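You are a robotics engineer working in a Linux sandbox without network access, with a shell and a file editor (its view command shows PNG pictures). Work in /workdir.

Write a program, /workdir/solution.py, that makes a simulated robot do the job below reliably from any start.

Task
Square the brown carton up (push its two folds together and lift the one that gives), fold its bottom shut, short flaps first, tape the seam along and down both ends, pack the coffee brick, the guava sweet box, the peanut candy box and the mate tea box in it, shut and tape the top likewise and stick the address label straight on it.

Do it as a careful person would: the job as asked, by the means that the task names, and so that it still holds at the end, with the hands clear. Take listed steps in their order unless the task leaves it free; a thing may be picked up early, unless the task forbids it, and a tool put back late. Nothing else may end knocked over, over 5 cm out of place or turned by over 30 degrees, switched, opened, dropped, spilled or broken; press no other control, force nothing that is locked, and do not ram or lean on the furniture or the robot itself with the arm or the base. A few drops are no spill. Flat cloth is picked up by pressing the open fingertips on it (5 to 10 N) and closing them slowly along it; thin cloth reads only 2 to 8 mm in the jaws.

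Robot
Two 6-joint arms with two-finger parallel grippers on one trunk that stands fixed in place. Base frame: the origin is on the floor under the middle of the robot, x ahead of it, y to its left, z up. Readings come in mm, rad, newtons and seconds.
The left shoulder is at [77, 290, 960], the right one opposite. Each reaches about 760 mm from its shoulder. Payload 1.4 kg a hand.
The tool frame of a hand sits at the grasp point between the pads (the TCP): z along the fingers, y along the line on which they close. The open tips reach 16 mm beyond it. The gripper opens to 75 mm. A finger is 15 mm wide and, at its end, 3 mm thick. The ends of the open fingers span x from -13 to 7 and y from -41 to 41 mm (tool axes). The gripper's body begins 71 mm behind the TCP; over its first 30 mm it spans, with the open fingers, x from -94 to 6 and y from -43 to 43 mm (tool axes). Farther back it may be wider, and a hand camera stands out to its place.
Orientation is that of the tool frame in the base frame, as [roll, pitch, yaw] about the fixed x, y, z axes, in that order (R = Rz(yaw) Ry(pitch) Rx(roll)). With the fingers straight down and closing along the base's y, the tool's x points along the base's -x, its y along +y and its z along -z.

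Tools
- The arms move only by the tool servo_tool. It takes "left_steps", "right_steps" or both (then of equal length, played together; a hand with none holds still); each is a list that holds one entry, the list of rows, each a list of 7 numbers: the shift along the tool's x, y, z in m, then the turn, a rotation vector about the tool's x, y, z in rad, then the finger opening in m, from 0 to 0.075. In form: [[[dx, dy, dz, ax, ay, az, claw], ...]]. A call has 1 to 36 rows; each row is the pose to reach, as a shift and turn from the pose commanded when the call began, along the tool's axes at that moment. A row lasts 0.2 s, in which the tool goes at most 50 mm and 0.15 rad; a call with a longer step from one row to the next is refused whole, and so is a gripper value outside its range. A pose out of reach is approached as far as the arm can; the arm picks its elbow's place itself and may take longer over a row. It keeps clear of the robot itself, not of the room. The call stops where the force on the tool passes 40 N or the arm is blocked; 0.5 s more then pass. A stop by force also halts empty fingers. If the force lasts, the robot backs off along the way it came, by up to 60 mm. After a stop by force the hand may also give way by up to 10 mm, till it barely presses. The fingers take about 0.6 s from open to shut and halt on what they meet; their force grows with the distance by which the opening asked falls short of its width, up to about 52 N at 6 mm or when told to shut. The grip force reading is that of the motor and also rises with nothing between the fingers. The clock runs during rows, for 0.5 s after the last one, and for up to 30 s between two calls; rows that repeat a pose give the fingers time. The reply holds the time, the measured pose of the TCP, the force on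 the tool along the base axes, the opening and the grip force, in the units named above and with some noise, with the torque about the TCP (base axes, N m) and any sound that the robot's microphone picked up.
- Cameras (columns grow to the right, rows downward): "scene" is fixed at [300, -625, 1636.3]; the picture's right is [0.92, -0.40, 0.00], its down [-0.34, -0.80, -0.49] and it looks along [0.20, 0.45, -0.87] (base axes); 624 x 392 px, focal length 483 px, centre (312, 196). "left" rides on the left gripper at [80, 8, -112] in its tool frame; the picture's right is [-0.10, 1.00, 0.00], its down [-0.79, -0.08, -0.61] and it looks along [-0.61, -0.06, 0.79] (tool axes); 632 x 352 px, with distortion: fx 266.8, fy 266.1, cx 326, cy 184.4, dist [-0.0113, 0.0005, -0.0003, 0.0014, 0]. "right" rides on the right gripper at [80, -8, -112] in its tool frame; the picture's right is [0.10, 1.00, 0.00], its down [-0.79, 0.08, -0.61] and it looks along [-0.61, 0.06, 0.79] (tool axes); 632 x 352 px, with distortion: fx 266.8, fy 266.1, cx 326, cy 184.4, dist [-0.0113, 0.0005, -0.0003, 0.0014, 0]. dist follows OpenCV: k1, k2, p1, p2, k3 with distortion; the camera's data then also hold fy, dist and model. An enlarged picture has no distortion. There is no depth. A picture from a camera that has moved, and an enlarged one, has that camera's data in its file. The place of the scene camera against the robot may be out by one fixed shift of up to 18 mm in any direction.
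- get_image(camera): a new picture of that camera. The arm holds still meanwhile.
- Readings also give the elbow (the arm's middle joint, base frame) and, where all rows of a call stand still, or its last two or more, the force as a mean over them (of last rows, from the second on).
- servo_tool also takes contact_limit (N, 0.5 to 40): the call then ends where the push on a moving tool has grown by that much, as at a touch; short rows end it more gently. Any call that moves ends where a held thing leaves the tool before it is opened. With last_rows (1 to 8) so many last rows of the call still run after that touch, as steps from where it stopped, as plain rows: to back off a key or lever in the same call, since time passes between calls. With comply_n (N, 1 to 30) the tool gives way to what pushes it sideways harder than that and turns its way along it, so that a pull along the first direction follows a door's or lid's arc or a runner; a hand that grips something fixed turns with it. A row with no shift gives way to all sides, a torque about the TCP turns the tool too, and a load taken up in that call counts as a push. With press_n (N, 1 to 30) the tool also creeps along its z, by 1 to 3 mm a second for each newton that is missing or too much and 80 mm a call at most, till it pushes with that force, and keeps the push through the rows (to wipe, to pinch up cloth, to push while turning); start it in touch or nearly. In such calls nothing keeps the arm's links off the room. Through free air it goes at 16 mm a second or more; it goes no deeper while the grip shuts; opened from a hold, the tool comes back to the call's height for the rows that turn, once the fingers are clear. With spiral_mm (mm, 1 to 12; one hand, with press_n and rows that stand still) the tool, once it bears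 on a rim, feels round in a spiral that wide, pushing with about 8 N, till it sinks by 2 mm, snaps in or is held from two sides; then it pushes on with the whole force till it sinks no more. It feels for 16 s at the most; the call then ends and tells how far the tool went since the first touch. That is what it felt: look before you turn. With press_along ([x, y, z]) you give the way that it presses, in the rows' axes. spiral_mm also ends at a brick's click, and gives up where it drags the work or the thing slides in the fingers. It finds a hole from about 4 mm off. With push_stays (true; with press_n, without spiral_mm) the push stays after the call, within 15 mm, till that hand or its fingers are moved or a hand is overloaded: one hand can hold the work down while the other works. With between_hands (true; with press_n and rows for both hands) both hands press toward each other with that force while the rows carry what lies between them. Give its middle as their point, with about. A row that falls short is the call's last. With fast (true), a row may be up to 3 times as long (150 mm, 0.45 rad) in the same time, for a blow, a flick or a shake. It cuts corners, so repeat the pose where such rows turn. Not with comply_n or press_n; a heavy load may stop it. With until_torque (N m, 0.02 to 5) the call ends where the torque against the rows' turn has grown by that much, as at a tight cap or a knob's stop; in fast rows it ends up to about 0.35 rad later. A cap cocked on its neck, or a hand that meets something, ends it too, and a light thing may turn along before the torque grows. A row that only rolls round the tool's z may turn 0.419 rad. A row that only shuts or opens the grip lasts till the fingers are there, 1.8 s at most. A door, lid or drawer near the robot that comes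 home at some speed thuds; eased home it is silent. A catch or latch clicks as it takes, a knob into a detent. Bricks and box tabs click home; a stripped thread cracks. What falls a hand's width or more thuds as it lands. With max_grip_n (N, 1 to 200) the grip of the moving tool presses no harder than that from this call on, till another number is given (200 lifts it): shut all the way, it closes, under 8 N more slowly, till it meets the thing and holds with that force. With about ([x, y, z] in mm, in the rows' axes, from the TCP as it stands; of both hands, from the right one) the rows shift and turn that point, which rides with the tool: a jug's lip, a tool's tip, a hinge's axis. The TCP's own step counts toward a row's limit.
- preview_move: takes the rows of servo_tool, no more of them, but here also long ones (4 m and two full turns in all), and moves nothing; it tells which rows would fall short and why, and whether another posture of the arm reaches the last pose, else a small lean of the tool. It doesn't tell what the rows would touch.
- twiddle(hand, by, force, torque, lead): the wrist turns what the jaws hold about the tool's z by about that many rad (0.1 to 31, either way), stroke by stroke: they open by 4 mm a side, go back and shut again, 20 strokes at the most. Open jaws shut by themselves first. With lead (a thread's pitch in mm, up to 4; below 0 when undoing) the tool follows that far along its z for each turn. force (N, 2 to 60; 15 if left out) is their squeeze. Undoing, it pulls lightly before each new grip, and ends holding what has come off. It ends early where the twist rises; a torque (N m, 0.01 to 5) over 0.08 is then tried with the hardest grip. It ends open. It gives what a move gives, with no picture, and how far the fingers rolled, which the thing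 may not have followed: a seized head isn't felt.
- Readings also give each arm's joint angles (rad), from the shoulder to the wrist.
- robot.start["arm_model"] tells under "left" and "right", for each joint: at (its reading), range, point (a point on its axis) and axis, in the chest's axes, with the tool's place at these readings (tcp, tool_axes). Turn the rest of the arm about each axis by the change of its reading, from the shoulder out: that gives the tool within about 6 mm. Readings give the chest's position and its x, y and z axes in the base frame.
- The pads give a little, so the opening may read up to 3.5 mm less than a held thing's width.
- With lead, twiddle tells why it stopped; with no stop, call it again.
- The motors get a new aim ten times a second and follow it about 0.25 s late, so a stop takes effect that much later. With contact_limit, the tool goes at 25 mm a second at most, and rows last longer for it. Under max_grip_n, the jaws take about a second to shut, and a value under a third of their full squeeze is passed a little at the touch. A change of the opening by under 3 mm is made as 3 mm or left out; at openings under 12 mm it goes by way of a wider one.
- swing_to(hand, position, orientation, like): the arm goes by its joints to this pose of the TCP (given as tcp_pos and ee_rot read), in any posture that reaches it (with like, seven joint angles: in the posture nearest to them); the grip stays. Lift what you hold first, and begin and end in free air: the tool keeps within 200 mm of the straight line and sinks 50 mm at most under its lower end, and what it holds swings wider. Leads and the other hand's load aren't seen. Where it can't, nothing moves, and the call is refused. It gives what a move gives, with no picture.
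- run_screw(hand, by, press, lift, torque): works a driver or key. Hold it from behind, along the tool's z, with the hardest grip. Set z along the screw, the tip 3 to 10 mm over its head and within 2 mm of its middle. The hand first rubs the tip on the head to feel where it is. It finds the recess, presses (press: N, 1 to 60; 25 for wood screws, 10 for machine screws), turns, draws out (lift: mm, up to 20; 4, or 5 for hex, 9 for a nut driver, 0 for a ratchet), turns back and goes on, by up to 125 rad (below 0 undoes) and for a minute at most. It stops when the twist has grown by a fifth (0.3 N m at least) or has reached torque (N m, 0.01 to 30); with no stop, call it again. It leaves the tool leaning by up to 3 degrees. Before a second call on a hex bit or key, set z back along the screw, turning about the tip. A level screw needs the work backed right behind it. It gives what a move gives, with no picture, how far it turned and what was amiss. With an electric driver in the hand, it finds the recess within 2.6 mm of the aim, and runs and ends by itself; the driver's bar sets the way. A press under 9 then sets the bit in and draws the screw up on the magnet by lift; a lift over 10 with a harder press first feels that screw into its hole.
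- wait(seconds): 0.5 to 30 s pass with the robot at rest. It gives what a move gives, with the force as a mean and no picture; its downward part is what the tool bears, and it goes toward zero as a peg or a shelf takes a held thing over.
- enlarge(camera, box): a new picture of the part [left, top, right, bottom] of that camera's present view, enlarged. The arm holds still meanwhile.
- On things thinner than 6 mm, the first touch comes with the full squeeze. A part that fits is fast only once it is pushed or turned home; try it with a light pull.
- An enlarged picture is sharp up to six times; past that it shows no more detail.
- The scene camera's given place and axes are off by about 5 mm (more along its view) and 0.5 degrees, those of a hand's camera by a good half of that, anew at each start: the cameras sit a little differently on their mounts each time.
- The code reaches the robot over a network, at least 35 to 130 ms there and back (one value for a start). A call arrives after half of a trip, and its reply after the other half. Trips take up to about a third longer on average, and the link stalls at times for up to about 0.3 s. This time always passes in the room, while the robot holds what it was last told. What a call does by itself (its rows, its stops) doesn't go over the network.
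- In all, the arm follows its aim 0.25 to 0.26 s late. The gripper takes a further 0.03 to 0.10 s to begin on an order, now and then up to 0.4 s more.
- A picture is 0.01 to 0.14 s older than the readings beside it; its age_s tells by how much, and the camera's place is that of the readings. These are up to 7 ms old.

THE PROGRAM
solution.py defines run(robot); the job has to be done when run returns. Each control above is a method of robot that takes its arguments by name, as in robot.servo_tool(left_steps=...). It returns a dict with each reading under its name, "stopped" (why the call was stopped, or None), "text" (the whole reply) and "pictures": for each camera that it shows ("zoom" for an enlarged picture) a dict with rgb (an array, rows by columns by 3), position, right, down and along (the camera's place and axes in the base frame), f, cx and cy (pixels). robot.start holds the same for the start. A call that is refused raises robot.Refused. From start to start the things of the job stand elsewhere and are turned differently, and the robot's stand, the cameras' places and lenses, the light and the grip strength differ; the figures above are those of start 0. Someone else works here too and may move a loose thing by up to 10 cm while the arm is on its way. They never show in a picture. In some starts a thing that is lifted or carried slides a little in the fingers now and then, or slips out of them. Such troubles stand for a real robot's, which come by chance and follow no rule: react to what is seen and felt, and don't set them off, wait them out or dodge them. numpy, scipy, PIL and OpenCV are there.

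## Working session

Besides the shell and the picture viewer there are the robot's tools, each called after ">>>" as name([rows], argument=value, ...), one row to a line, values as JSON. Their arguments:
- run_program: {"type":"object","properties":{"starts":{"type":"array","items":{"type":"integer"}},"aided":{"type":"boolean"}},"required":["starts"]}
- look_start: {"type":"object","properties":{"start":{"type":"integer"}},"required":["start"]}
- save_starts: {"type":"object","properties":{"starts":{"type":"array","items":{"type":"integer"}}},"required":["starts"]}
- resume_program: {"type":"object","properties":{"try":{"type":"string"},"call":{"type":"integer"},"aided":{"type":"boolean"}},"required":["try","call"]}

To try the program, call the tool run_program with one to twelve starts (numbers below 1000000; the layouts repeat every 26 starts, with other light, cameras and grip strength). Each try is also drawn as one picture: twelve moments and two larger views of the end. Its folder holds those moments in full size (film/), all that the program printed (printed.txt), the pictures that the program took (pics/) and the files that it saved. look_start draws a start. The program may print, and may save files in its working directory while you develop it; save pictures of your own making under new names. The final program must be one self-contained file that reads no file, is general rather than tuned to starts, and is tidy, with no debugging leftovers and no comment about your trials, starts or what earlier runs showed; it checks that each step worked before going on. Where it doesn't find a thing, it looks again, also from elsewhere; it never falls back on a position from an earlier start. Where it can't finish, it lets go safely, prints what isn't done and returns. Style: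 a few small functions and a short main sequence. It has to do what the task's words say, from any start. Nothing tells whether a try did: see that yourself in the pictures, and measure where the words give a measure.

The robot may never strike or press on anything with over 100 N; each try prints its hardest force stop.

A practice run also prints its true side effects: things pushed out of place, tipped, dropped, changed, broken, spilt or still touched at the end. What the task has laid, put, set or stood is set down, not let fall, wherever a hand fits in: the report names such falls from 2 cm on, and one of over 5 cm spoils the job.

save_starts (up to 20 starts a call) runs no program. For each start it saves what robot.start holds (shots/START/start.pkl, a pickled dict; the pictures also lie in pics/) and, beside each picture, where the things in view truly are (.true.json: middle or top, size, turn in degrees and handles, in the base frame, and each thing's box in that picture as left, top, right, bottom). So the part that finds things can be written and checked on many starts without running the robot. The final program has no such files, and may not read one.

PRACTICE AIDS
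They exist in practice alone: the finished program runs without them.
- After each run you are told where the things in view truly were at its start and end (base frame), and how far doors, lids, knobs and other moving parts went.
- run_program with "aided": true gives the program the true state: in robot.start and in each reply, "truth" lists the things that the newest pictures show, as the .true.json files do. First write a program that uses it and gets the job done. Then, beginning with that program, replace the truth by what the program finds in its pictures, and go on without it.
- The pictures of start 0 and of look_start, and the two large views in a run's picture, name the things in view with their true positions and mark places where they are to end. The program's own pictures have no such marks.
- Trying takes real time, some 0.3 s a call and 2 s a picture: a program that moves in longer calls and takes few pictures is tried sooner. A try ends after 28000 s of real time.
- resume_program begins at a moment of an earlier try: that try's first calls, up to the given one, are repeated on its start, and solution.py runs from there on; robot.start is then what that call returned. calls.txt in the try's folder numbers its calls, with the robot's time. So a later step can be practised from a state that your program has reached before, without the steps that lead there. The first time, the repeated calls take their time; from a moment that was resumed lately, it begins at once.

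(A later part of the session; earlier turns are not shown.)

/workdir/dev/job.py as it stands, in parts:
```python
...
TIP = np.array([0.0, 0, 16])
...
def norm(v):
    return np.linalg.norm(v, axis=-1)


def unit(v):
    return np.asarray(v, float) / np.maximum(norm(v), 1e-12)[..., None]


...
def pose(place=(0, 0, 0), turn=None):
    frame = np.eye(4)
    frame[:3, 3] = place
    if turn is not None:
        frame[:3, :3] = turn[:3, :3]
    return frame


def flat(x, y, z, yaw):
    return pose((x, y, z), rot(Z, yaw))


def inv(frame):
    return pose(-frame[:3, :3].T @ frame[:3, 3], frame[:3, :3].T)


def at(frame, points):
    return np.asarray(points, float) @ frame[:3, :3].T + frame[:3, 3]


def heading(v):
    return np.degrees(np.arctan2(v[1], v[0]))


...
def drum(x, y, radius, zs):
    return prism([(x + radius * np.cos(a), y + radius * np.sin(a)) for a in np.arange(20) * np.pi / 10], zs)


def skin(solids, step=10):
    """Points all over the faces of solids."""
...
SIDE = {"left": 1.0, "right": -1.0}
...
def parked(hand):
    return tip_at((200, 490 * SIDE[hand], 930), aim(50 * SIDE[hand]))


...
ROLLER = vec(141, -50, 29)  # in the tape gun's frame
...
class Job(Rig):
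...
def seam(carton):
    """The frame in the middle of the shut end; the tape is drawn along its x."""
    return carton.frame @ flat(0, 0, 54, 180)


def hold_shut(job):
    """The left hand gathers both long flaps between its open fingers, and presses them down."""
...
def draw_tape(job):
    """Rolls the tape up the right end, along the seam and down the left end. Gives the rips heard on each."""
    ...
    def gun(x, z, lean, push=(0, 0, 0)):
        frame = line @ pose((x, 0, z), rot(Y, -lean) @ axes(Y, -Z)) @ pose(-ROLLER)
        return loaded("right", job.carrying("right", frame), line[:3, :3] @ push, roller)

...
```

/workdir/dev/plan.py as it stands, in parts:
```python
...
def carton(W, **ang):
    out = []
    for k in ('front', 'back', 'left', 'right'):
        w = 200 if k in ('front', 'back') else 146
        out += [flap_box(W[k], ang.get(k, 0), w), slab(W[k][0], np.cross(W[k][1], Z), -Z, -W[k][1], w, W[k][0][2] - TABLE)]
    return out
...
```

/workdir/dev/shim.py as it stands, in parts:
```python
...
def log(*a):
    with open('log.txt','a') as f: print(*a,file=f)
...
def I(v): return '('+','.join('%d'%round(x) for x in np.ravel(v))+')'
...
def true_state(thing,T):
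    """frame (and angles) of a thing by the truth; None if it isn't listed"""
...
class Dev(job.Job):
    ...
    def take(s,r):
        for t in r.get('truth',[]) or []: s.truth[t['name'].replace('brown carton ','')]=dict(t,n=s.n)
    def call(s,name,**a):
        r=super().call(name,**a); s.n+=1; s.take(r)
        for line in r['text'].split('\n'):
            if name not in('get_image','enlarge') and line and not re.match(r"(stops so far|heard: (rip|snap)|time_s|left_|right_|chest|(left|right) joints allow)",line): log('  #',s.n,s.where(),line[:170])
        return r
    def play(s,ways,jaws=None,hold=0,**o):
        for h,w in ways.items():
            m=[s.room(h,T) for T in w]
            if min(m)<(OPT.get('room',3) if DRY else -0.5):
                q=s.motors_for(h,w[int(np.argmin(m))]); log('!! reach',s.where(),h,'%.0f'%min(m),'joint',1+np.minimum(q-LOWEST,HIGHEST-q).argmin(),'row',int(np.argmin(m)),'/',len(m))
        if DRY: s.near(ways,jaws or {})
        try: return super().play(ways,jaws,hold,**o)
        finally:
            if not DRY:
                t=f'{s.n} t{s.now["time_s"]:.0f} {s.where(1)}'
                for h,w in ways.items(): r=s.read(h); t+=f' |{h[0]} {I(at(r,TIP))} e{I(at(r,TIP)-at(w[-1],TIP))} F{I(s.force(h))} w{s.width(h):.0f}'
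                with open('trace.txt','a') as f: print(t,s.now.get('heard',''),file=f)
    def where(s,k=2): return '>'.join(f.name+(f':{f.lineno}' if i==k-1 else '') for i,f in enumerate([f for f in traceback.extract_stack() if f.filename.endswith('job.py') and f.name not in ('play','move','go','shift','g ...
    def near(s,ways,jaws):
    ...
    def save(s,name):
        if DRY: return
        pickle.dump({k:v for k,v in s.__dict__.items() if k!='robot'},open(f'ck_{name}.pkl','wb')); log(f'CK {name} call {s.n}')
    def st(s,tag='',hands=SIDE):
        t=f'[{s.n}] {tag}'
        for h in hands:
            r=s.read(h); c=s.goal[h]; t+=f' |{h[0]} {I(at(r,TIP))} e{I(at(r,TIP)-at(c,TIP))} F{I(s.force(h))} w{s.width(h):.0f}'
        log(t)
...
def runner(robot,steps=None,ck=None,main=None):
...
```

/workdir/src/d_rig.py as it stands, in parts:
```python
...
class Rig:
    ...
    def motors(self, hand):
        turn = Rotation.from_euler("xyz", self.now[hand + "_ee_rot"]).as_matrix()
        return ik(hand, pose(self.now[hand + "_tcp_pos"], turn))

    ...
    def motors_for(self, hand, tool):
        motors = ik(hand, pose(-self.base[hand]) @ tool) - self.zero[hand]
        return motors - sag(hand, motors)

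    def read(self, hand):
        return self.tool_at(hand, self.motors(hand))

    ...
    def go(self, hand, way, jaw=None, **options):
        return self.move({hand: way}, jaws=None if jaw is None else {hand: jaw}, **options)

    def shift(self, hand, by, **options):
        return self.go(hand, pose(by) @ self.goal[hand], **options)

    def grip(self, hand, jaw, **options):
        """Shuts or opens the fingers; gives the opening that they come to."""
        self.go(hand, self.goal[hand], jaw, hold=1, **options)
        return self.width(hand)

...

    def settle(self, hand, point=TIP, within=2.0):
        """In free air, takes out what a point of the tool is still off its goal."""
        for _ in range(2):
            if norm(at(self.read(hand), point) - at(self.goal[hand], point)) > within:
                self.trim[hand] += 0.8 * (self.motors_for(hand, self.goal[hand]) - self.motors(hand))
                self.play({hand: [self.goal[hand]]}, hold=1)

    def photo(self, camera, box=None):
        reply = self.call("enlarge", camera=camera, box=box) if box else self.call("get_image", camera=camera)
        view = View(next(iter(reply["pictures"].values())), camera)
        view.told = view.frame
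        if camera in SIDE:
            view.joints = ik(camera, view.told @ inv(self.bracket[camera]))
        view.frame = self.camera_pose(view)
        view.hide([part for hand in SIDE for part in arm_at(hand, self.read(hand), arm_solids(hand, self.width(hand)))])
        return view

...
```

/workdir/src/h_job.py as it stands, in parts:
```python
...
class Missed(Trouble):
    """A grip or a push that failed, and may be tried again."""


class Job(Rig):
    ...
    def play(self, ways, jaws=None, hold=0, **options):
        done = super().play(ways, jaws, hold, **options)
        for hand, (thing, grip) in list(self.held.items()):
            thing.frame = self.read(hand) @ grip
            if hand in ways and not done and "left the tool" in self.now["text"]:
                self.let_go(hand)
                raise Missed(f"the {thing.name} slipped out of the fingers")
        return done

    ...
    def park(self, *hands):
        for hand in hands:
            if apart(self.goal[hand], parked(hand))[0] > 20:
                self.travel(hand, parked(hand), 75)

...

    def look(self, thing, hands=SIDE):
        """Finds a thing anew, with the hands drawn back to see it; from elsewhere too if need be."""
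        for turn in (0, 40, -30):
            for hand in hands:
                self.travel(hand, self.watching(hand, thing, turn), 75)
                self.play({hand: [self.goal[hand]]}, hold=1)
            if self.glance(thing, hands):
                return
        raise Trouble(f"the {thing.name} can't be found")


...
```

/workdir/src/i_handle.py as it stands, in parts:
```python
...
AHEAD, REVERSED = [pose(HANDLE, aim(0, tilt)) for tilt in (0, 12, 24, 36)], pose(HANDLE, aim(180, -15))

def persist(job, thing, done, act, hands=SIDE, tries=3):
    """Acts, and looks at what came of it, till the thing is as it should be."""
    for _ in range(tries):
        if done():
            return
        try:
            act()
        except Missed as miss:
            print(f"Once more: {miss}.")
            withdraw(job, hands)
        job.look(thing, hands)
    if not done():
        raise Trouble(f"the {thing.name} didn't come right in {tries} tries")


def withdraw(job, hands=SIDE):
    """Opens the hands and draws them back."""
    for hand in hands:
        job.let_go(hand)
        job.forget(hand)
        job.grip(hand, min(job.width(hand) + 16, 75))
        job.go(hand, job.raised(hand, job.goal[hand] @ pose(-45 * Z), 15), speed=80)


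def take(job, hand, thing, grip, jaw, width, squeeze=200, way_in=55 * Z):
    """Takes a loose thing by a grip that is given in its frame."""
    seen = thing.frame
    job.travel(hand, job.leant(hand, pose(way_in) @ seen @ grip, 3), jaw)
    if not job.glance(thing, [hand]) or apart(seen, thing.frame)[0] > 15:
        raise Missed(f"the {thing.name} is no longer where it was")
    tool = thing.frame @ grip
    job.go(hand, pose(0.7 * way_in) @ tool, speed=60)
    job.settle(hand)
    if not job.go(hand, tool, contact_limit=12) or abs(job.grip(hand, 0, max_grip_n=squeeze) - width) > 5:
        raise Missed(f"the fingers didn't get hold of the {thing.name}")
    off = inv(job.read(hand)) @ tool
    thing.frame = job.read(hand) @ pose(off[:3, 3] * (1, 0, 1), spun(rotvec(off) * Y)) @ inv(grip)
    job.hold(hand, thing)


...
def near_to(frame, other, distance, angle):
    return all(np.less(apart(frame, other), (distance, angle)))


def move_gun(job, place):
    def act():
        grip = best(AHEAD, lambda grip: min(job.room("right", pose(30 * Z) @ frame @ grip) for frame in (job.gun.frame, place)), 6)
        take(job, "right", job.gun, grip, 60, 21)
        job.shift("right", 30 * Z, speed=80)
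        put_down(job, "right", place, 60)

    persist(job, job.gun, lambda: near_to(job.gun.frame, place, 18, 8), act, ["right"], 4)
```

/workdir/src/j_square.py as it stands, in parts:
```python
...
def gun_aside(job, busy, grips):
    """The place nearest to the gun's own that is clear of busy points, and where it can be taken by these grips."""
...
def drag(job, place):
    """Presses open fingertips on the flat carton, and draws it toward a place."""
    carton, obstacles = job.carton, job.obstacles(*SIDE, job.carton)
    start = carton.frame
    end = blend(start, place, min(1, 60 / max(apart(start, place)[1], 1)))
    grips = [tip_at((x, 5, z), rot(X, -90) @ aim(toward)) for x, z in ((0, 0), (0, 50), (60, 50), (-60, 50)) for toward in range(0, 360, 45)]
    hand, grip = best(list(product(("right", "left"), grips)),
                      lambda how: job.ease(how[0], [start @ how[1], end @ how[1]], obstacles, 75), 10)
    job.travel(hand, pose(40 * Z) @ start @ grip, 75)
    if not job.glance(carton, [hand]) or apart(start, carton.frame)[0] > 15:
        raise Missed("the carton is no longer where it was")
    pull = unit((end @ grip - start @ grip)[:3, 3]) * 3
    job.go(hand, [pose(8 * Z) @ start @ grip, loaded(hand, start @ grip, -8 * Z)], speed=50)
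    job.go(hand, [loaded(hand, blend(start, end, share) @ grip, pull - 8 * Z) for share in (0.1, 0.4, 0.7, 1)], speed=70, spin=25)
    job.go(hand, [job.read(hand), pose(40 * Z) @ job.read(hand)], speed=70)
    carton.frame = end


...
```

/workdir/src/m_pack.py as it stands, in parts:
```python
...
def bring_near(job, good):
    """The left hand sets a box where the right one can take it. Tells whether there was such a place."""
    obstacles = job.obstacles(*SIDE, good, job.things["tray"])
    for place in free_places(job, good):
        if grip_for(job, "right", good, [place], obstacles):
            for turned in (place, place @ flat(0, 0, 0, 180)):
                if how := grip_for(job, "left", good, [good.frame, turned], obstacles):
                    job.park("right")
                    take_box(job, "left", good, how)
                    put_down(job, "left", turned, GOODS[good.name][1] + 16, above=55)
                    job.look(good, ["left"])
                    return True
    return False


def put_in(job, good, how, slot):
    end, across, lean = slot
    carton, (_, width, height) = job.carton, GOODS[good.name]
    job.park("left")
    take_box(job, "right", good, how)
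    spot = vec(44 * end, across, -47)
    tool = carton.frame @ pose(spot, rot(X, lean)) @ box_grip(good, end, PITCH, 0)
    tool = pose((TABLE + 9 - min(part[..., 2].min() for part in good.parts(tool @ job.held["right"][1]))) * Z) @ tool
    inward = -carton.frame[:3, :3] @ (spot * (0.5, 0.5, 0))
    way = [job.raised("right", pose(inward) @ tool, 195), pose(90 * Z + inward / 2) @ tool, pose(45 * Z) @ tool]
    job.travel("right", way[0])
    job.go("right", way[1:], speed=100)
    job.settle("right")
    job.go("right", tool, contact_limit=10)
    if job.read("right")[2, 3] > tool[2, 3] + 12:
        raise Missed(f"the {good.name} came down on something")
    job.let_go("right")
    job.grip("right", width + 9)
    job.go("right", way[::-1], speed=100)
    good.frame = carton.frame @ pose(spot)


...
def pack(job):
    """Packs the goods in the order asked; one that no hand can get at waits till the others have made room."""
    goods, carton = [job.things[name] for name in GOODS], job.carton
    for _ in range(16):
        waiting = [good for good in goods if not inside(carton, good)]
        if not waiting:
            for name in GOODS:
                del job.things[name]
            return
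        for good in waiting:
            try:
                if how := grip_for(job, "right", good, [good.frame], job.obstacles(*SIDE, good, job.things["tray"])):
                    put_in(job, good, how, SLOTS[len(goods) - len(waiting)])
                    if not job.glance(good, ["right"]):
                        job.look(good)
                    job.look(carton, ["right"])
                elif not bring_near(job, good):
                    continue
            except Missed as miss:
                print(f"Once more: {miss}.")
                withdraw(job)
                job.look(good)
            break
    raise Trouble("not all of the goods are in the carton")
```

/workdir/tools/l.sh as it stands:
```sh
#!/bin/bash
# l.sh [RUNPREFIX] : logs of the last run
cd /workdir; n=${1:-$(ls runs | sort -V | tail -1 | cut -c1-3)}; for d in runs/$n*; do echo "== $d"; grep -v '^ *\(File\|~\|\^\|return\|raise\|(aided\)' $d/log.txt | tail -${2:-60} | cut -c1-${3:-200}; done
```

```bash
cd /workdir; python3 - <<'E'
p='src/d_rig.py'; s=open(p).read()
a=s.index('    def settle'); b=s.index('    def photo')
s=s[:a]+'''    def settle(self, hand, point=TIP):
        """In free air, takes out what a point of the tool is still off its goal."""
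        for _ in range(2):
            if norm(at(self.read(hand), point) - at(self.goal[hand], point)) > 3.5:
                lacking = 0.8 * (self.motors_for(hand, self.goal[hand]) - self.motors(hand))
                self.trim[hand] += lacking
                self.aimed[hand] += 0.7 * lacking
                self.play({hand: [self.goal[hand]]}, hold=1)

'''+s[b:]
open(p,'w').write(s)

p='src/j_square.py'; s=open(p).read()
s=s.replace('''    job.go(hand, [job.read(hand), pose(40''','''    lag = (at(end @ grip, TIP) - at(job.read(hand), TIP)) * (1, 1, 0)
    job.go(hand, pose(lag) @ job.goal[hand], speed=40)
    job.go(hand, [job.read(hand), pose(40''').replace('[:3, 3]) * 3\n','[:3, 3]) * 4\n')
s=s.replace('raise Missed("the carton is no longer where it was")','raise Missed("the carton is no longer where it was", carton)')
open(p,'w').write(s)

p='src/h_job.py'; s=open(p).read()
s=s.replace('''    """A grip or a push that failed, and may be tried again."""
''','''    """A grip or a push that failed, and may be tried again once the thing has been found anew."""

    def __init__(self, text, thing=None):
        super().__init__(text)
        self.thing = thing
''').replace('slipped out of the fingers")','slipped out of the fingers", thing)')
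s=s.replace('''    def look(self, thing, hands=SIDE):
        """Finds a thing anew, with the hands drawn back to see it; from elsewhere too if need be."""
''','''    def look(self, thing, hands=None):
        """Finds a thing anew, with the hands drawn back to see it; from elsewhere too if need be."""
        if not hands:
            hands = SIDE if thing is self.carton else ["left" if thing.frame[1, 3] > -150 else "right"]
            self.park(*(hand for hand in SIDE if hand not in hands))
''')
open(p,'w').write(s)

p='src/i_handle.py'; s=open(p).read()
s=s.replace('''def persist(job, thing, done, act, hands=SIDE, tries=3):''','''def persist(job, thing, done, act, tries=3):''')
s=s.replace('''            print(f"Once more: {miss}.")
            withdraw(job, hands)
        job.look(thing, hands)
''','''            recover(job, miss, thing)
        job.look(thing)
''')
s=s.replace('''def withdraw(job, hands=SIDE):
    """Opens the hands and draws them back."""
    for hand in hands:
''','''def recover(job, miss, but=None):
    print(f"Once more, as {miss}.")
    withdraw(job)
    if miss.thing not in (None, but):
        job.look(miss.thing)


def withdraw(job):
    """Opens the hands and draws them back."""
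    for hand in (hand for hand in SIDE if not near_to(job.goal[hand], parked(hand), 20, 10)):
''')
s=s.replace('is no longer where it was")','is no longer where it was", thing)').replace('''get hold of the {thing.name}")''','''get hold of the {thing.name}", thing)''')
s=s.replace('abs(job.grip(hand, 0, max_grip_n=squeeze) - width) > 5','not -5 < job.grip(hand, 0, max_grip_n=squeeze) - width < 9')
s=s.replace('18, 8), act, ["right"], 4)','18, 8), act, 4)')
open(p,'w').write(s)

p='src/m_pack.py'; s=open(p).read()
s=s.replace('''                print(f"Once more: {miss}.")
                withdraw(job)
                job.look(good)
''','''                recover(job, miss)
''').replace('came down on something")','came down on something", good)')
s=s.replace('job.look(good, ["left"])','job.look(good)')
open(p,'w').write(s)

p='dev/shim.py'; s=open(p).read()
s=s.replace('''        try: return super().play(ways,jaws,hold,**o)
''','''        s.sounds=[]
        try: return super().play(ways,jaws,hold,**o)
''').replace('''                with open('trace.txt','a') as f: print(t,s.now.get('heard',''),file=f)
''','''                if 'draw_tape' in t and 'right' in s.held:
                    line=inv(seam(s.carton)); t+=f' roller {I(at(line@s.gun.frame,ROLLER))}'
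                    if OPT.get('gun'):
                        v=s.photo('scene',OPT['gun']); s.k+=1; Image.fromarray(v.rgb).save(f'v{s.n:03d}.png'); G_=s.truth['red tape gun']; st=true_state(s.carton,s.truth); L=inv(st[0]@flat(0,0,54,180))
                        c=at(L,G_['centre']); d=unit(c-at(L,G_['handles'][0])); y=unit(np.cross(Y,d)); x,y=[np.cos(.179)*d-np.sin(.179)*y,np.sin(.179)*d+np.cos(.179)*y]
                        t+=f' true {I(c+141*x-50*y)} lean {np.degrees(np.arctan2(x[0],-x[2])):.0f} cart {I(st[0][:3,3])} {heading(st[0][:3,0]):.0f}'
                with open('trace.txt','a') as f: print(t,''.join(w[0] for w in s.sounds),file=f)
''').replace('''s.n+=1; s.take(r)
''','''s.n+=1; s.take(r); s.sounds=getattr(s,'sounds',[])+r.get('heard','').replace(',',' ').split()
''')
open(p,'w').write(s)
E
python3 tools/build.py; cat > solution.py <<'E'
import sys; sys.path.insert(0,'/workdir/dev')
from shim import *
def main(g):
    OPT['gun']=g.scene_box=[230,60,470,230]
    move_gun(g, gun_aside(g, [skin([drum(*g.carton.frame[:2, 3], 250, (740, 760))])], [AHEAD, [REVERSED]]))
    hold_shut(g); g.look(g.carton,['right']); take(g,'right',g.gun,REVERSED,60,21); g.shift('right',60*Z,speed=100); g.save('gun')
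    log(draw_tape(g))
def run(robot): runner(robot, None, '/workdir/runs/079_start9/ck_2.pkl', main)
E
```

```text
(no output)
```

>>> resume_program(try="079_start9", call=191, aided=true)

```text
start 9: the program ran to its end; ended at 441 s after 72 calls; force stops 0; side effects: wj gun is still touched; picture: runs/080_start9/film.png
truly, at the start (base frame, mm): brown carton middle [460.0, -200.0, 742.0], turned -90.0 degrees; coffee brick middle [460.0, -15.0, 764.0], turned 89.0 degrees; brown carton inside top [415.0, -200.0, 818.0], turned -90.0 degrees; guava sweet box middle [466.0, 85.0, 761.0], turned 84.0 degrees; peanut candy box middle [375.0, -11.0, 763.0], turned 86.0 degrees; mate tea box middle [380.0, 89.0, 764.0], turned 90.0 degrees; address label middle [572.0, 50.0, 815.0], turned -90.0 degrees; brown carton left bottom flap middle [375.0, -175.0, 748.0], turned to 0.0 degrees (shut 90.0, open 0.0); brown carton front bottom flap middle [371.0, -200.0, 742.0], turned to 0.0 degrees (shut 90.0, open 0.0); brown carton left wall middle [460.0, -175.0, 748.0], turned to 2.0 degrees (shut 90.0, open 0.0); brown carton back bottom flap middle [371.0, -350.0, 751.0], turned to 0.0 degrees (shut 90.0, open 0.0); brown carton back wall middle [460.0, -350.0, 751.0], turned to 178.0 degrees (shut 90.0, open 0.0); brown carton left top flap middle [545.0, -175.0, 748.0], turned to 0.0 degrees (shut 90.0, open 0.0); brown carton front top flap middle [549.0, -200.0, 742.0], turned to 0.0 degrees (shut 90.0, open 0.0); brown carton back top flap middle [549.0, -350.0, 751.0], turned to 0.0 degrees (shut 90.0, open 0.0); pantry tray middle [420.0, 37.0, 746.0], turned 87.0 degrees
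truly, at the end (base frame, mm): brown carton middle [390.0, -274.0, 866.0], turned -39.0 degrees; coffee brick middle [460.0, -15.0, 764.0], turned 89.0 degrees; brown carton inside top [438.0, -214.0, 911.0], turned -39.0 degrees; guava sweet box middle [466.0, 85.0, 761.0], turned 84.0 degrees; peanut candy box middle [375.0, -11.0, 763.0], turned 86.0 degrees; mate tea box middle [380.0, 89.0, 764.0], turned 90.0 degrees; address label middle [572.0, 50.0, 815.0], turned -90.0 degrees; red tape gun middle [285.0, -72.0, 1104.0], turned -51.0 degrees; brown carton back bottom flap middle [467.0, -188.0, 917.0], turned to 90.3 degrees (shut 90.0, open 0.0); brown carton left bottom flap middle [390.0, -177.0, 913.0], turned to 90.0 degrees (shut 90.0, open 0.0); brown carton back wall middle [491.0, -158.0, 866.0], turned to 92.6 degrees (shut 90.0, open 0.0); brown carton front bottom flap middle [414.0, -244.0, 917.0], turned to 90.3 degrees (shut 90.0, open 0.0); brown carton right bottom flap middle [491.0, -255.0, 913.0], turned to 90.0 degrees (shut 90.0, open 0.0); brown carton left wall middle [361.0, -152.0, 866.0], turned to 87.4 degrees (shut 90.0, open 0.0); brown carton right wall middle [520.0, -280.0, 866.0], turned to 87.4 degrees (shut 90.0, open 0.0); brown carton back top flap middle [491.0, -158.0, 778.0], turned to 0.7 degrees (shut 90.0, open 0.0)
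truly, parts that move: brown carton left bottom flap turns from 90 (shut) to 0 (open) degrees: 0 at the start, 0 to 130.1 on the way, 90 at the end; brown carton front bottom flap turns from 90 (shut) to 0 (open) degrees: 0 at the start, -1.8 to 90.3 on the way, 90.3 at the end; brown carton left wall turns from 90 (shut) to 0 (open) degrees: 2 at the start, 2 to 135 on the way, 87.4 at the end; brown carton back bottom flap turns from 90 (shut) to 0 (open) degrees: 0 at the start, -12.1 to 90.3 on the way, 90.3 at the end; brown carton back wall turns from 90 (shut) to 0 (open) degrees: 178 at the start, 45 to 178 on the way, 92.6 at the end; brown carton left top flap turns from 90 (shut) to 0 (open) degrees: 0 at the start, 0 to 0 on the way, -0 at the end; brown carton front top flap turns from 90 (shut) to 0 (open) degrees: 0 at the start, -1.2 to 1.3 on the way, 1.1 at the end; brown carton back top flap turns from 90 (shut) to 0 (open) degrees: 0 at the start, -0.4 to 2.5 on the way, 0.7 at the end
```

```bash
cd /workdir; tools/l.sh | tail -5; grep draw_tape runs/080*/trace.txt | cut -d' ' -f1,3,6- ; ls runs/080*/v*.png
```

```text
[220 t=377] L17  carton (426,-221,866) y-48 t0 n90 r90 f90 l90 c87 | was (426,-221,866)
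[223 t=379] L18 take tape (493,-573,740) y46 t0 | was (493,-573,740)
CK gun call 229
[2, 7, 1]
real 249 s, sim 441 s, 263 calls
230 draw_tape:1236 e(-1,4,3) F(0,0,-5) w22 roller (-168,-10,80) true (-169,-11,77) lean 9 cart (426,-221,866) -48 
232 draw_tape:1236 e(-3,1,-2) F(4,-3,-4) w22 roller (-156,3,11) true (-157,1,8) lean 13 cart (426,-221,866) -48 
234 draw_tape:1237 e(-2,2,-1) F(4,-3,-4) w22 roller (-126,0,-51) true (-129,-2,-53) lean 13 cart (426,-221,866) -48 
236 draw_tape:1237 e(1,-1,2) F(2,0,-4) w22 roller (-137,0,-51) true (-140,-3,-54) lean 11 cart (426,-221,866) -48 
238 draw_tape:1239 e(14,-12,3) F(2,-2,-4) w22 roller (-94,0,8) true (-110,7,5) lean 15 cart (423,-212,866) -46 rr
240 draw_tape:1241 e(1,0,-1) F(2,0,-6) w22 roller (-124,0,24) true (-136,10,21) lean 3 cart (423,-212,866) -46 
242 draw_tape:1242 e(-1,0,1) F(2,-2,-2) w22 roller (-94,1,26) true (-108,10,23) lean -2 cart (423,-212,866) -46 
244 draw_tape:1243 e(13,-5,21) F(2,-1,4) w22 roller (-49,0,11) true (-62,11,11) lean -5 cart (425,-210,866) -46 r
250 draw_tape:1245 e(9,0,26) F(0,0,2) w22 roller (96,1,11) true (82,3,12) lean -36 cart (423,-212,866) -46 rrrrrr
252 draw_tape:1247 e(0,1,2) F(0,0,-3) w22 roller (132,-3,32) true (119,-3,30) lean -53 cart (423,-212,866) -46 
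254 draw_tape:1248 e(2,-1,2) F(-1,0,-2) w22 roller (127,-2,-4) true (118,-2,-7) lean -53 cart (423,-212,866) -46 
256 draw_tape:1248 e(0,1,3) F(0,1,-4) w22 roller (131,-2,-6) true (120,-4,-9) lean -52 cart (423,-212,866) -46 
258 draw_tape:1249 e(-3,24,32) F(-12,7,9) w22 roller (102,-15,-14) true (117,-3,-10) lean -58 cart (443,-223,866) -39 r
260 draw_tape:1251 e(-1,1,5) F(-1,0,-5) w22 roller (154,-4,47) true (169,0,46) lean -39 cart (442,-225,866) -39 
262 draw_tape:1252 e(1,-2,7) F(3,-2,-1) w0 roller (154,-2,46) true (164,6,44) lean -38 cart (441,-217,866) -39 
runs/080_start9/v231.png
runs/080_start9/v233.png
runs/080_start9/v235.png
runs/080_start9/v237.png
runs/080_start9/v239.png
runs/080_start9/v241.png
runs/080_start9/v243.png
runs/080_start9/v245.png
runs/080_start9/v251.png
runs/080_start9/v253.png
runs/080_start9/v255.png
runs/080_start9/v257.png
runs/080_start9/v259.png
runs/080_start9/v261.png
runs/080_start9/v263.png
```

```bash
cd /workdir; ls; wc -l src/*.py; ls runs | tail -5; cat solution.py | head -30
```

```text
cal
ck
dev
pics
runs
shots
solution.py
src
start0
tools
view
  123 src/a_geometry.py
   82 src/b_arm.py
   31 src/c_view.py
  158 src/d_rig.py
  143 src/e_calibrate.py
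   73 src/f_things.py
    8 src/g_find.py
  138 src/h_job.py
   75 src/i_handle.py
  121 src/j_square.py
  214 src/k_flaps.py
   88 src/l_tape.py
  105 src/m_pack.py
   41 src/n_label.py
   34 src/z_main.py
 1434 total
078_start8
078_start9
079_start5
079_start9
080_start9
import sys; sys.path.insert(0,'/workdir/dev')
from shim import *
def main(g):
    OPT['gun']=g.scene_box=[230,60,470,230]
    move_gun(g, gun_aside(g, [skin([drum(*g.carton.frame[:2, 3], 250, (740, 760))])], [AHEAD, [REVERSED]]))
    hold_shut(g); g.look(g.carton,['right']); take(g,'right',g.gun,REVERSED,60,21); g.shift('right',60*Z,speed=100); g.save('gun')
    log(draw_tape(g))
def run(robot): runner(robot, None, '/workdir/runs/079_start9/ck_2.pkl', main)
```

```bash
cd /workdir; cat src/a_geometry.py src/b_arm.py src/c_view.py src/d_rig.py
```

```text
from functools import lru_cache
from itertools import product

import cv2
import numpy as np
from scipy.linalg import block_diag
from scipy.sparse import coo_matrix
from scipy.sparse.csgraph import connected_components
from scipy.spatial import cKDTree
from scipy.spatial.transform import Rotation

# ---------------------------------------------------------------- geometry (mm, degrees; joints in rad)

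X, Y, Z = np.eye(3)
DOWN = np.diag([-1.0, 1, -1])
TIP = np.array([0.0, 0, 16])
TABLE = 740.0


class Trouble(Exception):
    """A step that could not be done."""


def vec(*values):
    return np.array(values, float)


def norm(v):
    return np.linalg.norm(v, axis=-1)


def unit(v):
    return np.asarray(v, float) / np.maximum(norm(v), 1e-12)[..., None]


def spun(vector):
    return cv2.Rodrigues(np.array(vector, float))[0]


def rot(axis, degrees):
    return spun(unit(axis) * np.radians(degrees))


def rotvec(turn):
    return Rotation.from_matrix(turn[:3, :3]).as_rotvec()


def pose(place=(0, 0, 0), turn=None):
    frame = np.eye(4)
    frame[:3, 3] = place
    if turn is not None:
        frame[:3, :3] = turn[:3, :3]
    return frame


def flat(x, y, z, yaw):
    return pose((x, y, z), rot(Z, yaw))


def inv(frame):
    return pose(-frame[:3, :3].T @ frame[:3, 3], frame[:3, :3].T)


def at(frame, points):
    return np.asarray(points, float) @ frame[:3, :3].T + frame[:3, 3]


def heading(v):
    return np.degrees(np.arctan2(v[1], v[0]))


def wrap(degrees, period=360):
    return (degrees + period / 2) % period - period / 2


def axes(z, x):
    """The turn whose z axis is z and whose x axis lies nearest to x."""
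    y = unit(np.cross(z, x))
    return np.column_stack([np.cross(y, unit(z)), y, unit(z)])


def blend(a, b, share):
    return pose(a[:3, 3] + share * (b[:3, 3] - a[:3, 3]), a[:3, :3] @ spun(share * rotvec(inv(a) @ b)))


def apart(a, b):
    """The distance and the angle between two frames."""
    return norm(a[:3, 3] - b[:3, 3]), np.degrees(norm(rotvec(inv(a) @ b)))


def aim(toward, tilt=0.0, roll=0.0):
    """Fingers down, then tilted so that they point toward a heading, and rolled about themselves."""
    return rot(Z, toward) @ rot(Y, -tilt) @ DOWN @ rot(Z, roll)


def tip_at(place, turn, tip=TIP):
    return pose(np.asarray(place, float) - turn[:3, :3] @ tip, turn)


def prism(outline, zs):
    """A convex solid, as two rings of corners."""
    return np.array([[(x, y, z) for x, y in outline] for z in zs], float)


def block(xs, ys, zs):
    return prism([(xs[0], ys[0]), (xs[1], ys[0]), (xs[1], ys[1]), (xs[0], ys[1])], zs)


def drum(x, y, radius, zs):
    return prism([(x + radius * np.cos(a), y + radius * np.sin(a)) for a in np.arange(20) * np.pi / 10], zs)


def skin(solids, step=10):
    """Points all over the faces of solids."""
    points = []
    for low, high in solids:
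        faces = [(low[i - 1], low[i], high[i - 1], high[i]) for i in range(len(low))]
        faces += [(ring[i], ring[i + 1], ring[-1 - i], ring[-2 - i]) for ring in (low, high) for i in range(len(low) // 2 - 1)]
        for a, b, c, d in faces:
            count = int(max(norm(b - a), norm(d - c)) / step) + 2
            rows = int(max(norm(c - a), norm(d - b)) / step) + 2
            points.append(np.linspace(np.linspace(a, b, count), np.linspace(c, d, count), rows).reshape(-1, 3))
    return np.vstack(points)
# ---------------------------------------------------------------- the arms

SIDE = {"left": 1.0, "right": -1.0}
LOWEST = vec(-2.57, -1.52, 0.36, -1.52, 0.05, -2.04)
HIGHEST = vec(3.0, 2.04, 3.04, 1.52, 3.09, 2.04)
WRIST = vec(-44, 0, -166.3)
STIFFNESS = vec(330, 300, 300, 15.5, 14, 9.5)  # N m per rad
FRICTION = np.radians([0.05, 0.25, 0.25, 0.9, 0.9, 0.9])  # how far each joint stays behind its aim
GIVE = np.radians([0.06, 0.06, 0.02, 0.45, 0.65, 0.5])  # per N m, beyond what the motors read


def shoulder(hand):
    return vec(60, 300 * SIDE[hand], 960)


def links(hand, joints):
    """The frames of the six joints and of the tool."""
    s, q = SIDE[hand], np.degrees(joints)
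    frames = [pose(shoulder(hand), rot(Z, -s * q[0]))]
    for place, turn in (((20, 0, 0), rot(Y, q[1])), ((0, 0, 264), rot(Y, q[2] - 90)),
                        ((245, 0, 60), rot(Y, q[3] - 90)), ((0, 0, -74), rot(X, s * (q[4] - 90))),
                        ((0, 0, 0), rot(Z, s * q[5])), (WRIST, DOWN)):
        frames.append(frames[-1] @ pose(place, turn))
    return frames


def fk(hand, joints):
    return links(hand, joints)[-1]


def ik(hand, tool):
    """The joint angles for a tool pose, elbow up; a pose that is too far gives a stretched arm."""
    s, wrist = SIDE[hand], at(tool, WRIST) - shoulder(hand)
    turn = rot(Z, -heading(wrist)) @ tool[:3, :3] @ DOWN
    pitch = np.arctan2(turn[0, 2], turn[2, 2])
    out, up = norm(wrist[:2]) - 20 + 74 * np.sin(pitch), wrist[2] + 74 * np.cos(pitch)
    upper, fore = 264, np.hypot(245, 60)
    bend = np.arccos(np.clip((out ** 2 + up ** 2 - upper ** 2 - fore ** 2) / (2 * upper * fore), -1, 1))
    lift = np.arctan2(out, up) - np.arctan2(fore * np.sin(bend), upper + fore * np.cos(bend))
    elbow = bend + np.arctan2(60, 245)
    return vec(-s * np.radians(heading(wrist)), lift, elbow, pitch - lift - elbow + np.pi,
               np.pi / 2 - s * np.arcsin(np.clip(turn[1, 2], -1, 1)), s * np.arctan2(turn[1, 0], turn[1, 1]))


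def jacobian(hand, joints, point):
    """How far a point that rides with the tool shifts with each joint."""
    s, frames = SIDE[hand], links(hand, joints)
    return np.column_stack([np.cross(frame[:3, :3] @ axis, point - frame[:3, 3])
                            for frame, axis in zip(frames, (-s * Z, Y, Y, Y, s * X, s * Z))])


def sag(hand, joints):
    """How far the hand's weight bends the joints unseen."""
    return -0.009 * GIVE * jacobian(hand, joints, at(fk(hand, joints), (-30, 0, -100)))[2]


def loaded(hand, tool, force, point=TIP):
    """The pose to ask for so that the soft arm, with its tool held at a pose, pushes with this force."""
    joints = ik(hand, tool)
    return fk(hand, joints + jacobian(hand, joints, at(tool, point)).T @ force / 1000 / STIFFNESS)


def arm_solids(hand, jaw):
    """The arm's solids, each with the number of the link that carries it."""
    side = 8 * SIDE[hand]
    fingers = [np.vstack([block((back, 6), sorted((k * jaw / 2, k * (jaw / 2 + thick))), (z,))
                          for z, back, thick in ((-58, -72, 21), (16, -5, 3.5))]) for k in (-1, 1)]
    tool = fingers + [block((-94, 6), (-44, 44), (-101, -66)), drum(-44, 0, 36, (-200, -101)),
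                      block((6, 92), (side - 14, side + 14), (-128, -102))]
    return [(6, solid) for solid in tool] + [
        (3, block((-38, 38), (-38, 38), (-74, 35))), (3, at(pose((0, 0, -74), rot(Y, 90)), drum(0, 0, 30, (30, 90)))),
        (2, block((-40, 250), (-34, 34), (21, 89))), (1, block((-55, 55), (-55, 55), (0, 300)))]


@lru_cache(maxsize=None)
def arm_skin(hand, jaw):
    return [(link, skin([solid], 10 if link > 2 else 20)) for link, solid in arm_solids(hand, jaw)]


def arm_at(hand, tool, parts):
    frames = links(hand, ik(hand, tool))
    return [at(frames[link], part) for link, part in parts]
# ---------------------------------------------------------------- pictures

class View:
    """A picture without distortion, with its camera's pose and a mask of what the robot doesn't hide."""

    def __init__(self, picture, camera):
        self.camera = camera
        self.lens = np.array([[picture["f"], 0, picture["cx"] - 0.5],
                              [0, picture.get("fy", picture["f"]), picture["cy"] - 0.5], [0, 0, 1]])
        self.rgb = np.ascontiguousarray(picture["rgb"])
        self.free = np.ones(self.rgb.shape[:2], np.uint8)
        if "dist" in picture:
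            self.rgb, self.free = (cv2.undistort(image, self.lens, np.array(picture["dist"], float))
                                   for image in (self.rgb, self.free))
        self.frame = pose(picture["position"], axes(picture["along"], picture["right"]))

    def pixels(self, points):
        seen = at(inv(self.frame), points) @ self.lens.T
        return seen[..., :2] / np.maximum(seen[..., 2:], 1e-3)

    def rays(self, pixels):
        """The directions of pixels, in the camera's axes."""
        return unit(np.insert(np.reshape(pixels, (-1, 2)), 2, 1.0, axis=1) @ np.linalg.inv(self.lens).T)

    def hide(self, parts):
        for part in (np.vstack(part) for part in parts):
            points = np.concatenate([part + share * (part[:, None] - part) for share in (0, 0.2, 0.5)]).reshape(-1, 3)
            points = points[at(inv(self.frame), points)[:, 2] > 35]
            if len(points):
                cv2.fillConvexPoly(self.free, cv2.convexHull(self.pixels(points).astype(np.int32)), 0)
        self.free = cv2.erode(self.free, np.ones((7, 7), np.uint8))
# ---------------------------------------------------------------- moving

class Rig:
    """Moves the arms and takes pictures. Its poses are true ones: the joints' errors are taken out."""

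    def __init__(self, robot):
        self.robot, self.now, self.heard = robot, robot.start, []
        self.zero, self.lead, self.trim = ({hand: np.zeros(6) for hand in SIDE} for _ in range(3))
        self.base = {hand: np.zeros(3) for hand in SIDE}
        self.mount = {camera: np.eye(4) for camera in (*SIDE, "scene")}
        self.jaw = {hand: self.width(hand) for hand in SIDE}
        self.weight = {hand: (0, TIP) for hand in SIDE}  # of what the hand carries, and where in its frame
        self.sent, self.aimed, self.goal = {}, {}, {}
        for hand in SIDE:
            self.forget(hand)
        self.bracket = {hand: inv(self.sent[hand]) @ View(robot.start["pictures"][hand], hand).frame for hand in SIDE}

    def call(self, name, **args):
        reply = getattr(self.robot, name)(**args)
        if "time_s" in reply:
            self.now = reply
            self.heard += reply.get("heard", "").replace(",", " ").split()
        return reply

    def motors(self, hand):
        turn = Rotation.from_euler("xyz", self.now[hand + "_ee_rot"]).as_matrix()
        return ik(hand, pose(self.now[hand + "_tcp_pos"], turn))

    def tool_at(self, hand, motors):
        return pose(self.base[hand]) @ fk(hand, motors + self.zero[hand] + sag(hand, motors))

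    def motors_for(self, hand, tool):
        motors = ik(hand, pose(-self.base[hand]) @ tool) - self.zero[hand]
        return motors - sag(hand, motors)

    def read(self, hand):
        return self.tool_at(hand, self.motors(hand))

    def force(self, hand):
        return np.array(self.now.get(hand + "_mean force", self.now[hand + "_wrist_force"]), float)

    def width(self, hand):
        return self.now[hand + "_grip_width"]

    def forget(self, hand):
        """Takes the arm's present place for its aim, as the robot does after a stop."""
        self.aimed[hand], self.goal[hand] = self.motors(hand), self.read(hand)
        self.sent[hand] = fk(hand, self.aimed[hand])
        self.lead[hand], self.trim[hand] = np.zeros(6), np.zeros(6)

    def anchor(self, hand):
        """Sends an absolute pose once, so that the rows, which are relative, start from a known one."""
        tool = self.sent[hand]
        try:
            self.call("swing_to", hand=hand, position=list(tool[:3, 3]),
                      orientation=list(Rotation.from_matrix(tool[:3, :3]).as_euler("xyz")))
        except self.robot.Refused:
            self.forget(hand)

    def room(self, hand, tool):
        """How many degrees the joint nearest to its end has left at this pose."""
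        joints = self.motors_for(hand, tool)
        return np.degrees(min((joints - LOWEST).min(), (HIGHEST - joints).min()))

    def leant(self, hand, tool, room=8.0):
        """The pose, leant away from the shoulder about its fingertips as little as it takes to reach it."""
        tip = at(tool, TIP)
        tools = [tip_at(tip, rot(np.cross(tip - shoulder(hand), Z), lean) @ tool[:3, :3]) for lean in range(0, 70, 2)]
        return max(tools, key=lambda other: min(self.room(hand, other), room))

    def drive(self, hand, tool):
        """The pose to send for a true one; each joint is led by its friction in the way that it goes."""
        weight, middle = self.weight[hand]
        joints = np.clip(self.motors_for(hand, loaded(hand, tool, weight * Z, middle)) + self.trim[hand], LOWEST, HIGHEST)
        self.lead[hand] = np.clip(self.lead[hand] + 3 * (joints - self.aimed[hand]), -FRICTION, FRICTION)
        self.aimed[hand] = joints
        return fk(hand, np.clip(joints + self.lead[hand], LOWEST, HIGHEST))

    def play(self, ways, jaws=None, hold=0, **options):
        """Sends a row for each pose in the hands' ways. Tells whether all of them were done."""
        jaws = {hand: float(np.clip((jaws or {}).get(hand, self.jaw[hand]), 0, 75)) for hand in ways}
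        rows = [{hand: self.sent[hand] for hand in ways}]
        for tools in zip(*ways.values()):
            last, row = rows[-1], {hand: self.drive(hand, tool) for hand, tool in zip(ways, tools)}
            count = int(max(max(apart(last[hand], row[hand]) / vec(48, 8.3)) for hand in ways)) + 1
            rows += [{hand: blend(last[hand], row[hand], (i + 1) / count) for hand in ways} for i in range(count)]
        rows += rows[-1:] * hold
        self.jaw.update(jaws)
        for first in range(1, len(rows), 36):
            part, steps = rows[first:first + 36], {}
            for hand in ways:
                shifts = [inv(self.sent[hand]) @ row[hand] for row in part]
                steps[hand + "_steps"] = [[[*(t[:3, 3] / 1000), *rotvec(t), jaws[hand] / 1000] for t in shifts]]
            reply = self.call("servo_tool", **steps, **options)
            self.sent.update(part[-1])
            if reply["stopped"] or "out of reach" in reply["text"]:
                for hand in ways:
                    self.forget(hand)
                return False
        self.goal.update({hand: way[-1] for hand, way in ways.items()})
        return True

    def move(self, ways, speed=150.0, spin=40.0, **options):
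        """Straight moves through each hand's waypoints, both hands in step."""
        ways = {hand: [self.goal[hand], *np.reshape(way, (-1, 4, 4))] for hand, way in ways.items()}
        rows = {hand: [] for hand in ways}
        for k in range(1, min(len(way) for way in ways.values())):
            seconds = max(max(apart(way[k - 1], way[k]) / vec(speed, spin)) for way in ways.values())
            count = int(seconds / 0.2 + 0.9) or 1
            for hand, way in ways.items():
                rows[hand] += [blend(way[k - 1], way[k], (i + 1) / count) for i in range(count)]
        return self.play(rows, **options)

    def go(self, hand, way, jaw=None, **options):
        return self.move({hand: way}, jaws=None if jaw is None else {hand: jaw}, **options)

    def shift(self, hand, by, **options):
        return self.go(hand, pose(by) @ self.goal[hand], **options)

    def grip(self, hand, jaw, **options):
        """Shuts or opens the fingers; gives the opening that they come to."""
        self.go(hand, self.goal[hand], jaw, hold=1, **options)
        return self.width(hand)

    def joint_way(self, hand, start, end):
        """The poses, a row apart, that follow a start on the straight way of the joints."""
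        ends = self.motors_for(hand, start), self.motors_for(hand, end)
        way = [fk(hand, motors) for motors in np.linspace(*ends, 9)]
        count = int(8 * max(max(apart(a, b) / vec(44, 7.5)) for a, b in zip(way, way[1:]))) + 2
        return [self.tool_at(hand, motors) for motors in np.linspace(*ends, count)[1:-1]] + [end]

    def swing(self, hand, tool, jaw=None, **options):
        self.trim[hand] = np.zeros(6)
        return self.play({hand: self.joint_way(hand, self.goal[hand], tool)}, None if jaw is None else {hand: jaw}, **options)

    def settle(self, hand, point=TIP):
        """In free air, takes out what a point of the tool is still off its goal."""
        for _ in range(2):
            if norm(at(self.read(hand), point) - at(self.goal[hand], point)) > 3.5:
                lacking = 0.8 * (self.motors_for(hand, self.goal[hand]) - self.motors(hand))
                self.trim[hand] += lacking
                self.aimed[hand] += 0.7 * lacking
                self.play({hand: [self.goal[hand]]}, hold=1)

    def photo(self, camera, box=None):
        reply = self.call("enlarge", camera=camera, box=box) if box else self.call("get_image", camera=camera)
        view = View(next(iter(reply["pictures"].values())), camera)
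        view.told = view.frame
        if camera in SIDE:
            view.joints = ik(camera, view.told @ inv(self.bracket[camera]))
        view.frame = self.camera_pose(view)
        view.hide([part for hand in SIDE for part in arm_at(hand, self.read(hand), arm_solids(hand, self.width(hand)))])
        return view

    def camera_pose(self, view):
        if view.camera not in SIDE:
            return view.told @ self.mount["scene"]
        return self.tool_at(view.camera, view.joints) @ self.bracket[view.camera] @ self.mount[view.camera]
```

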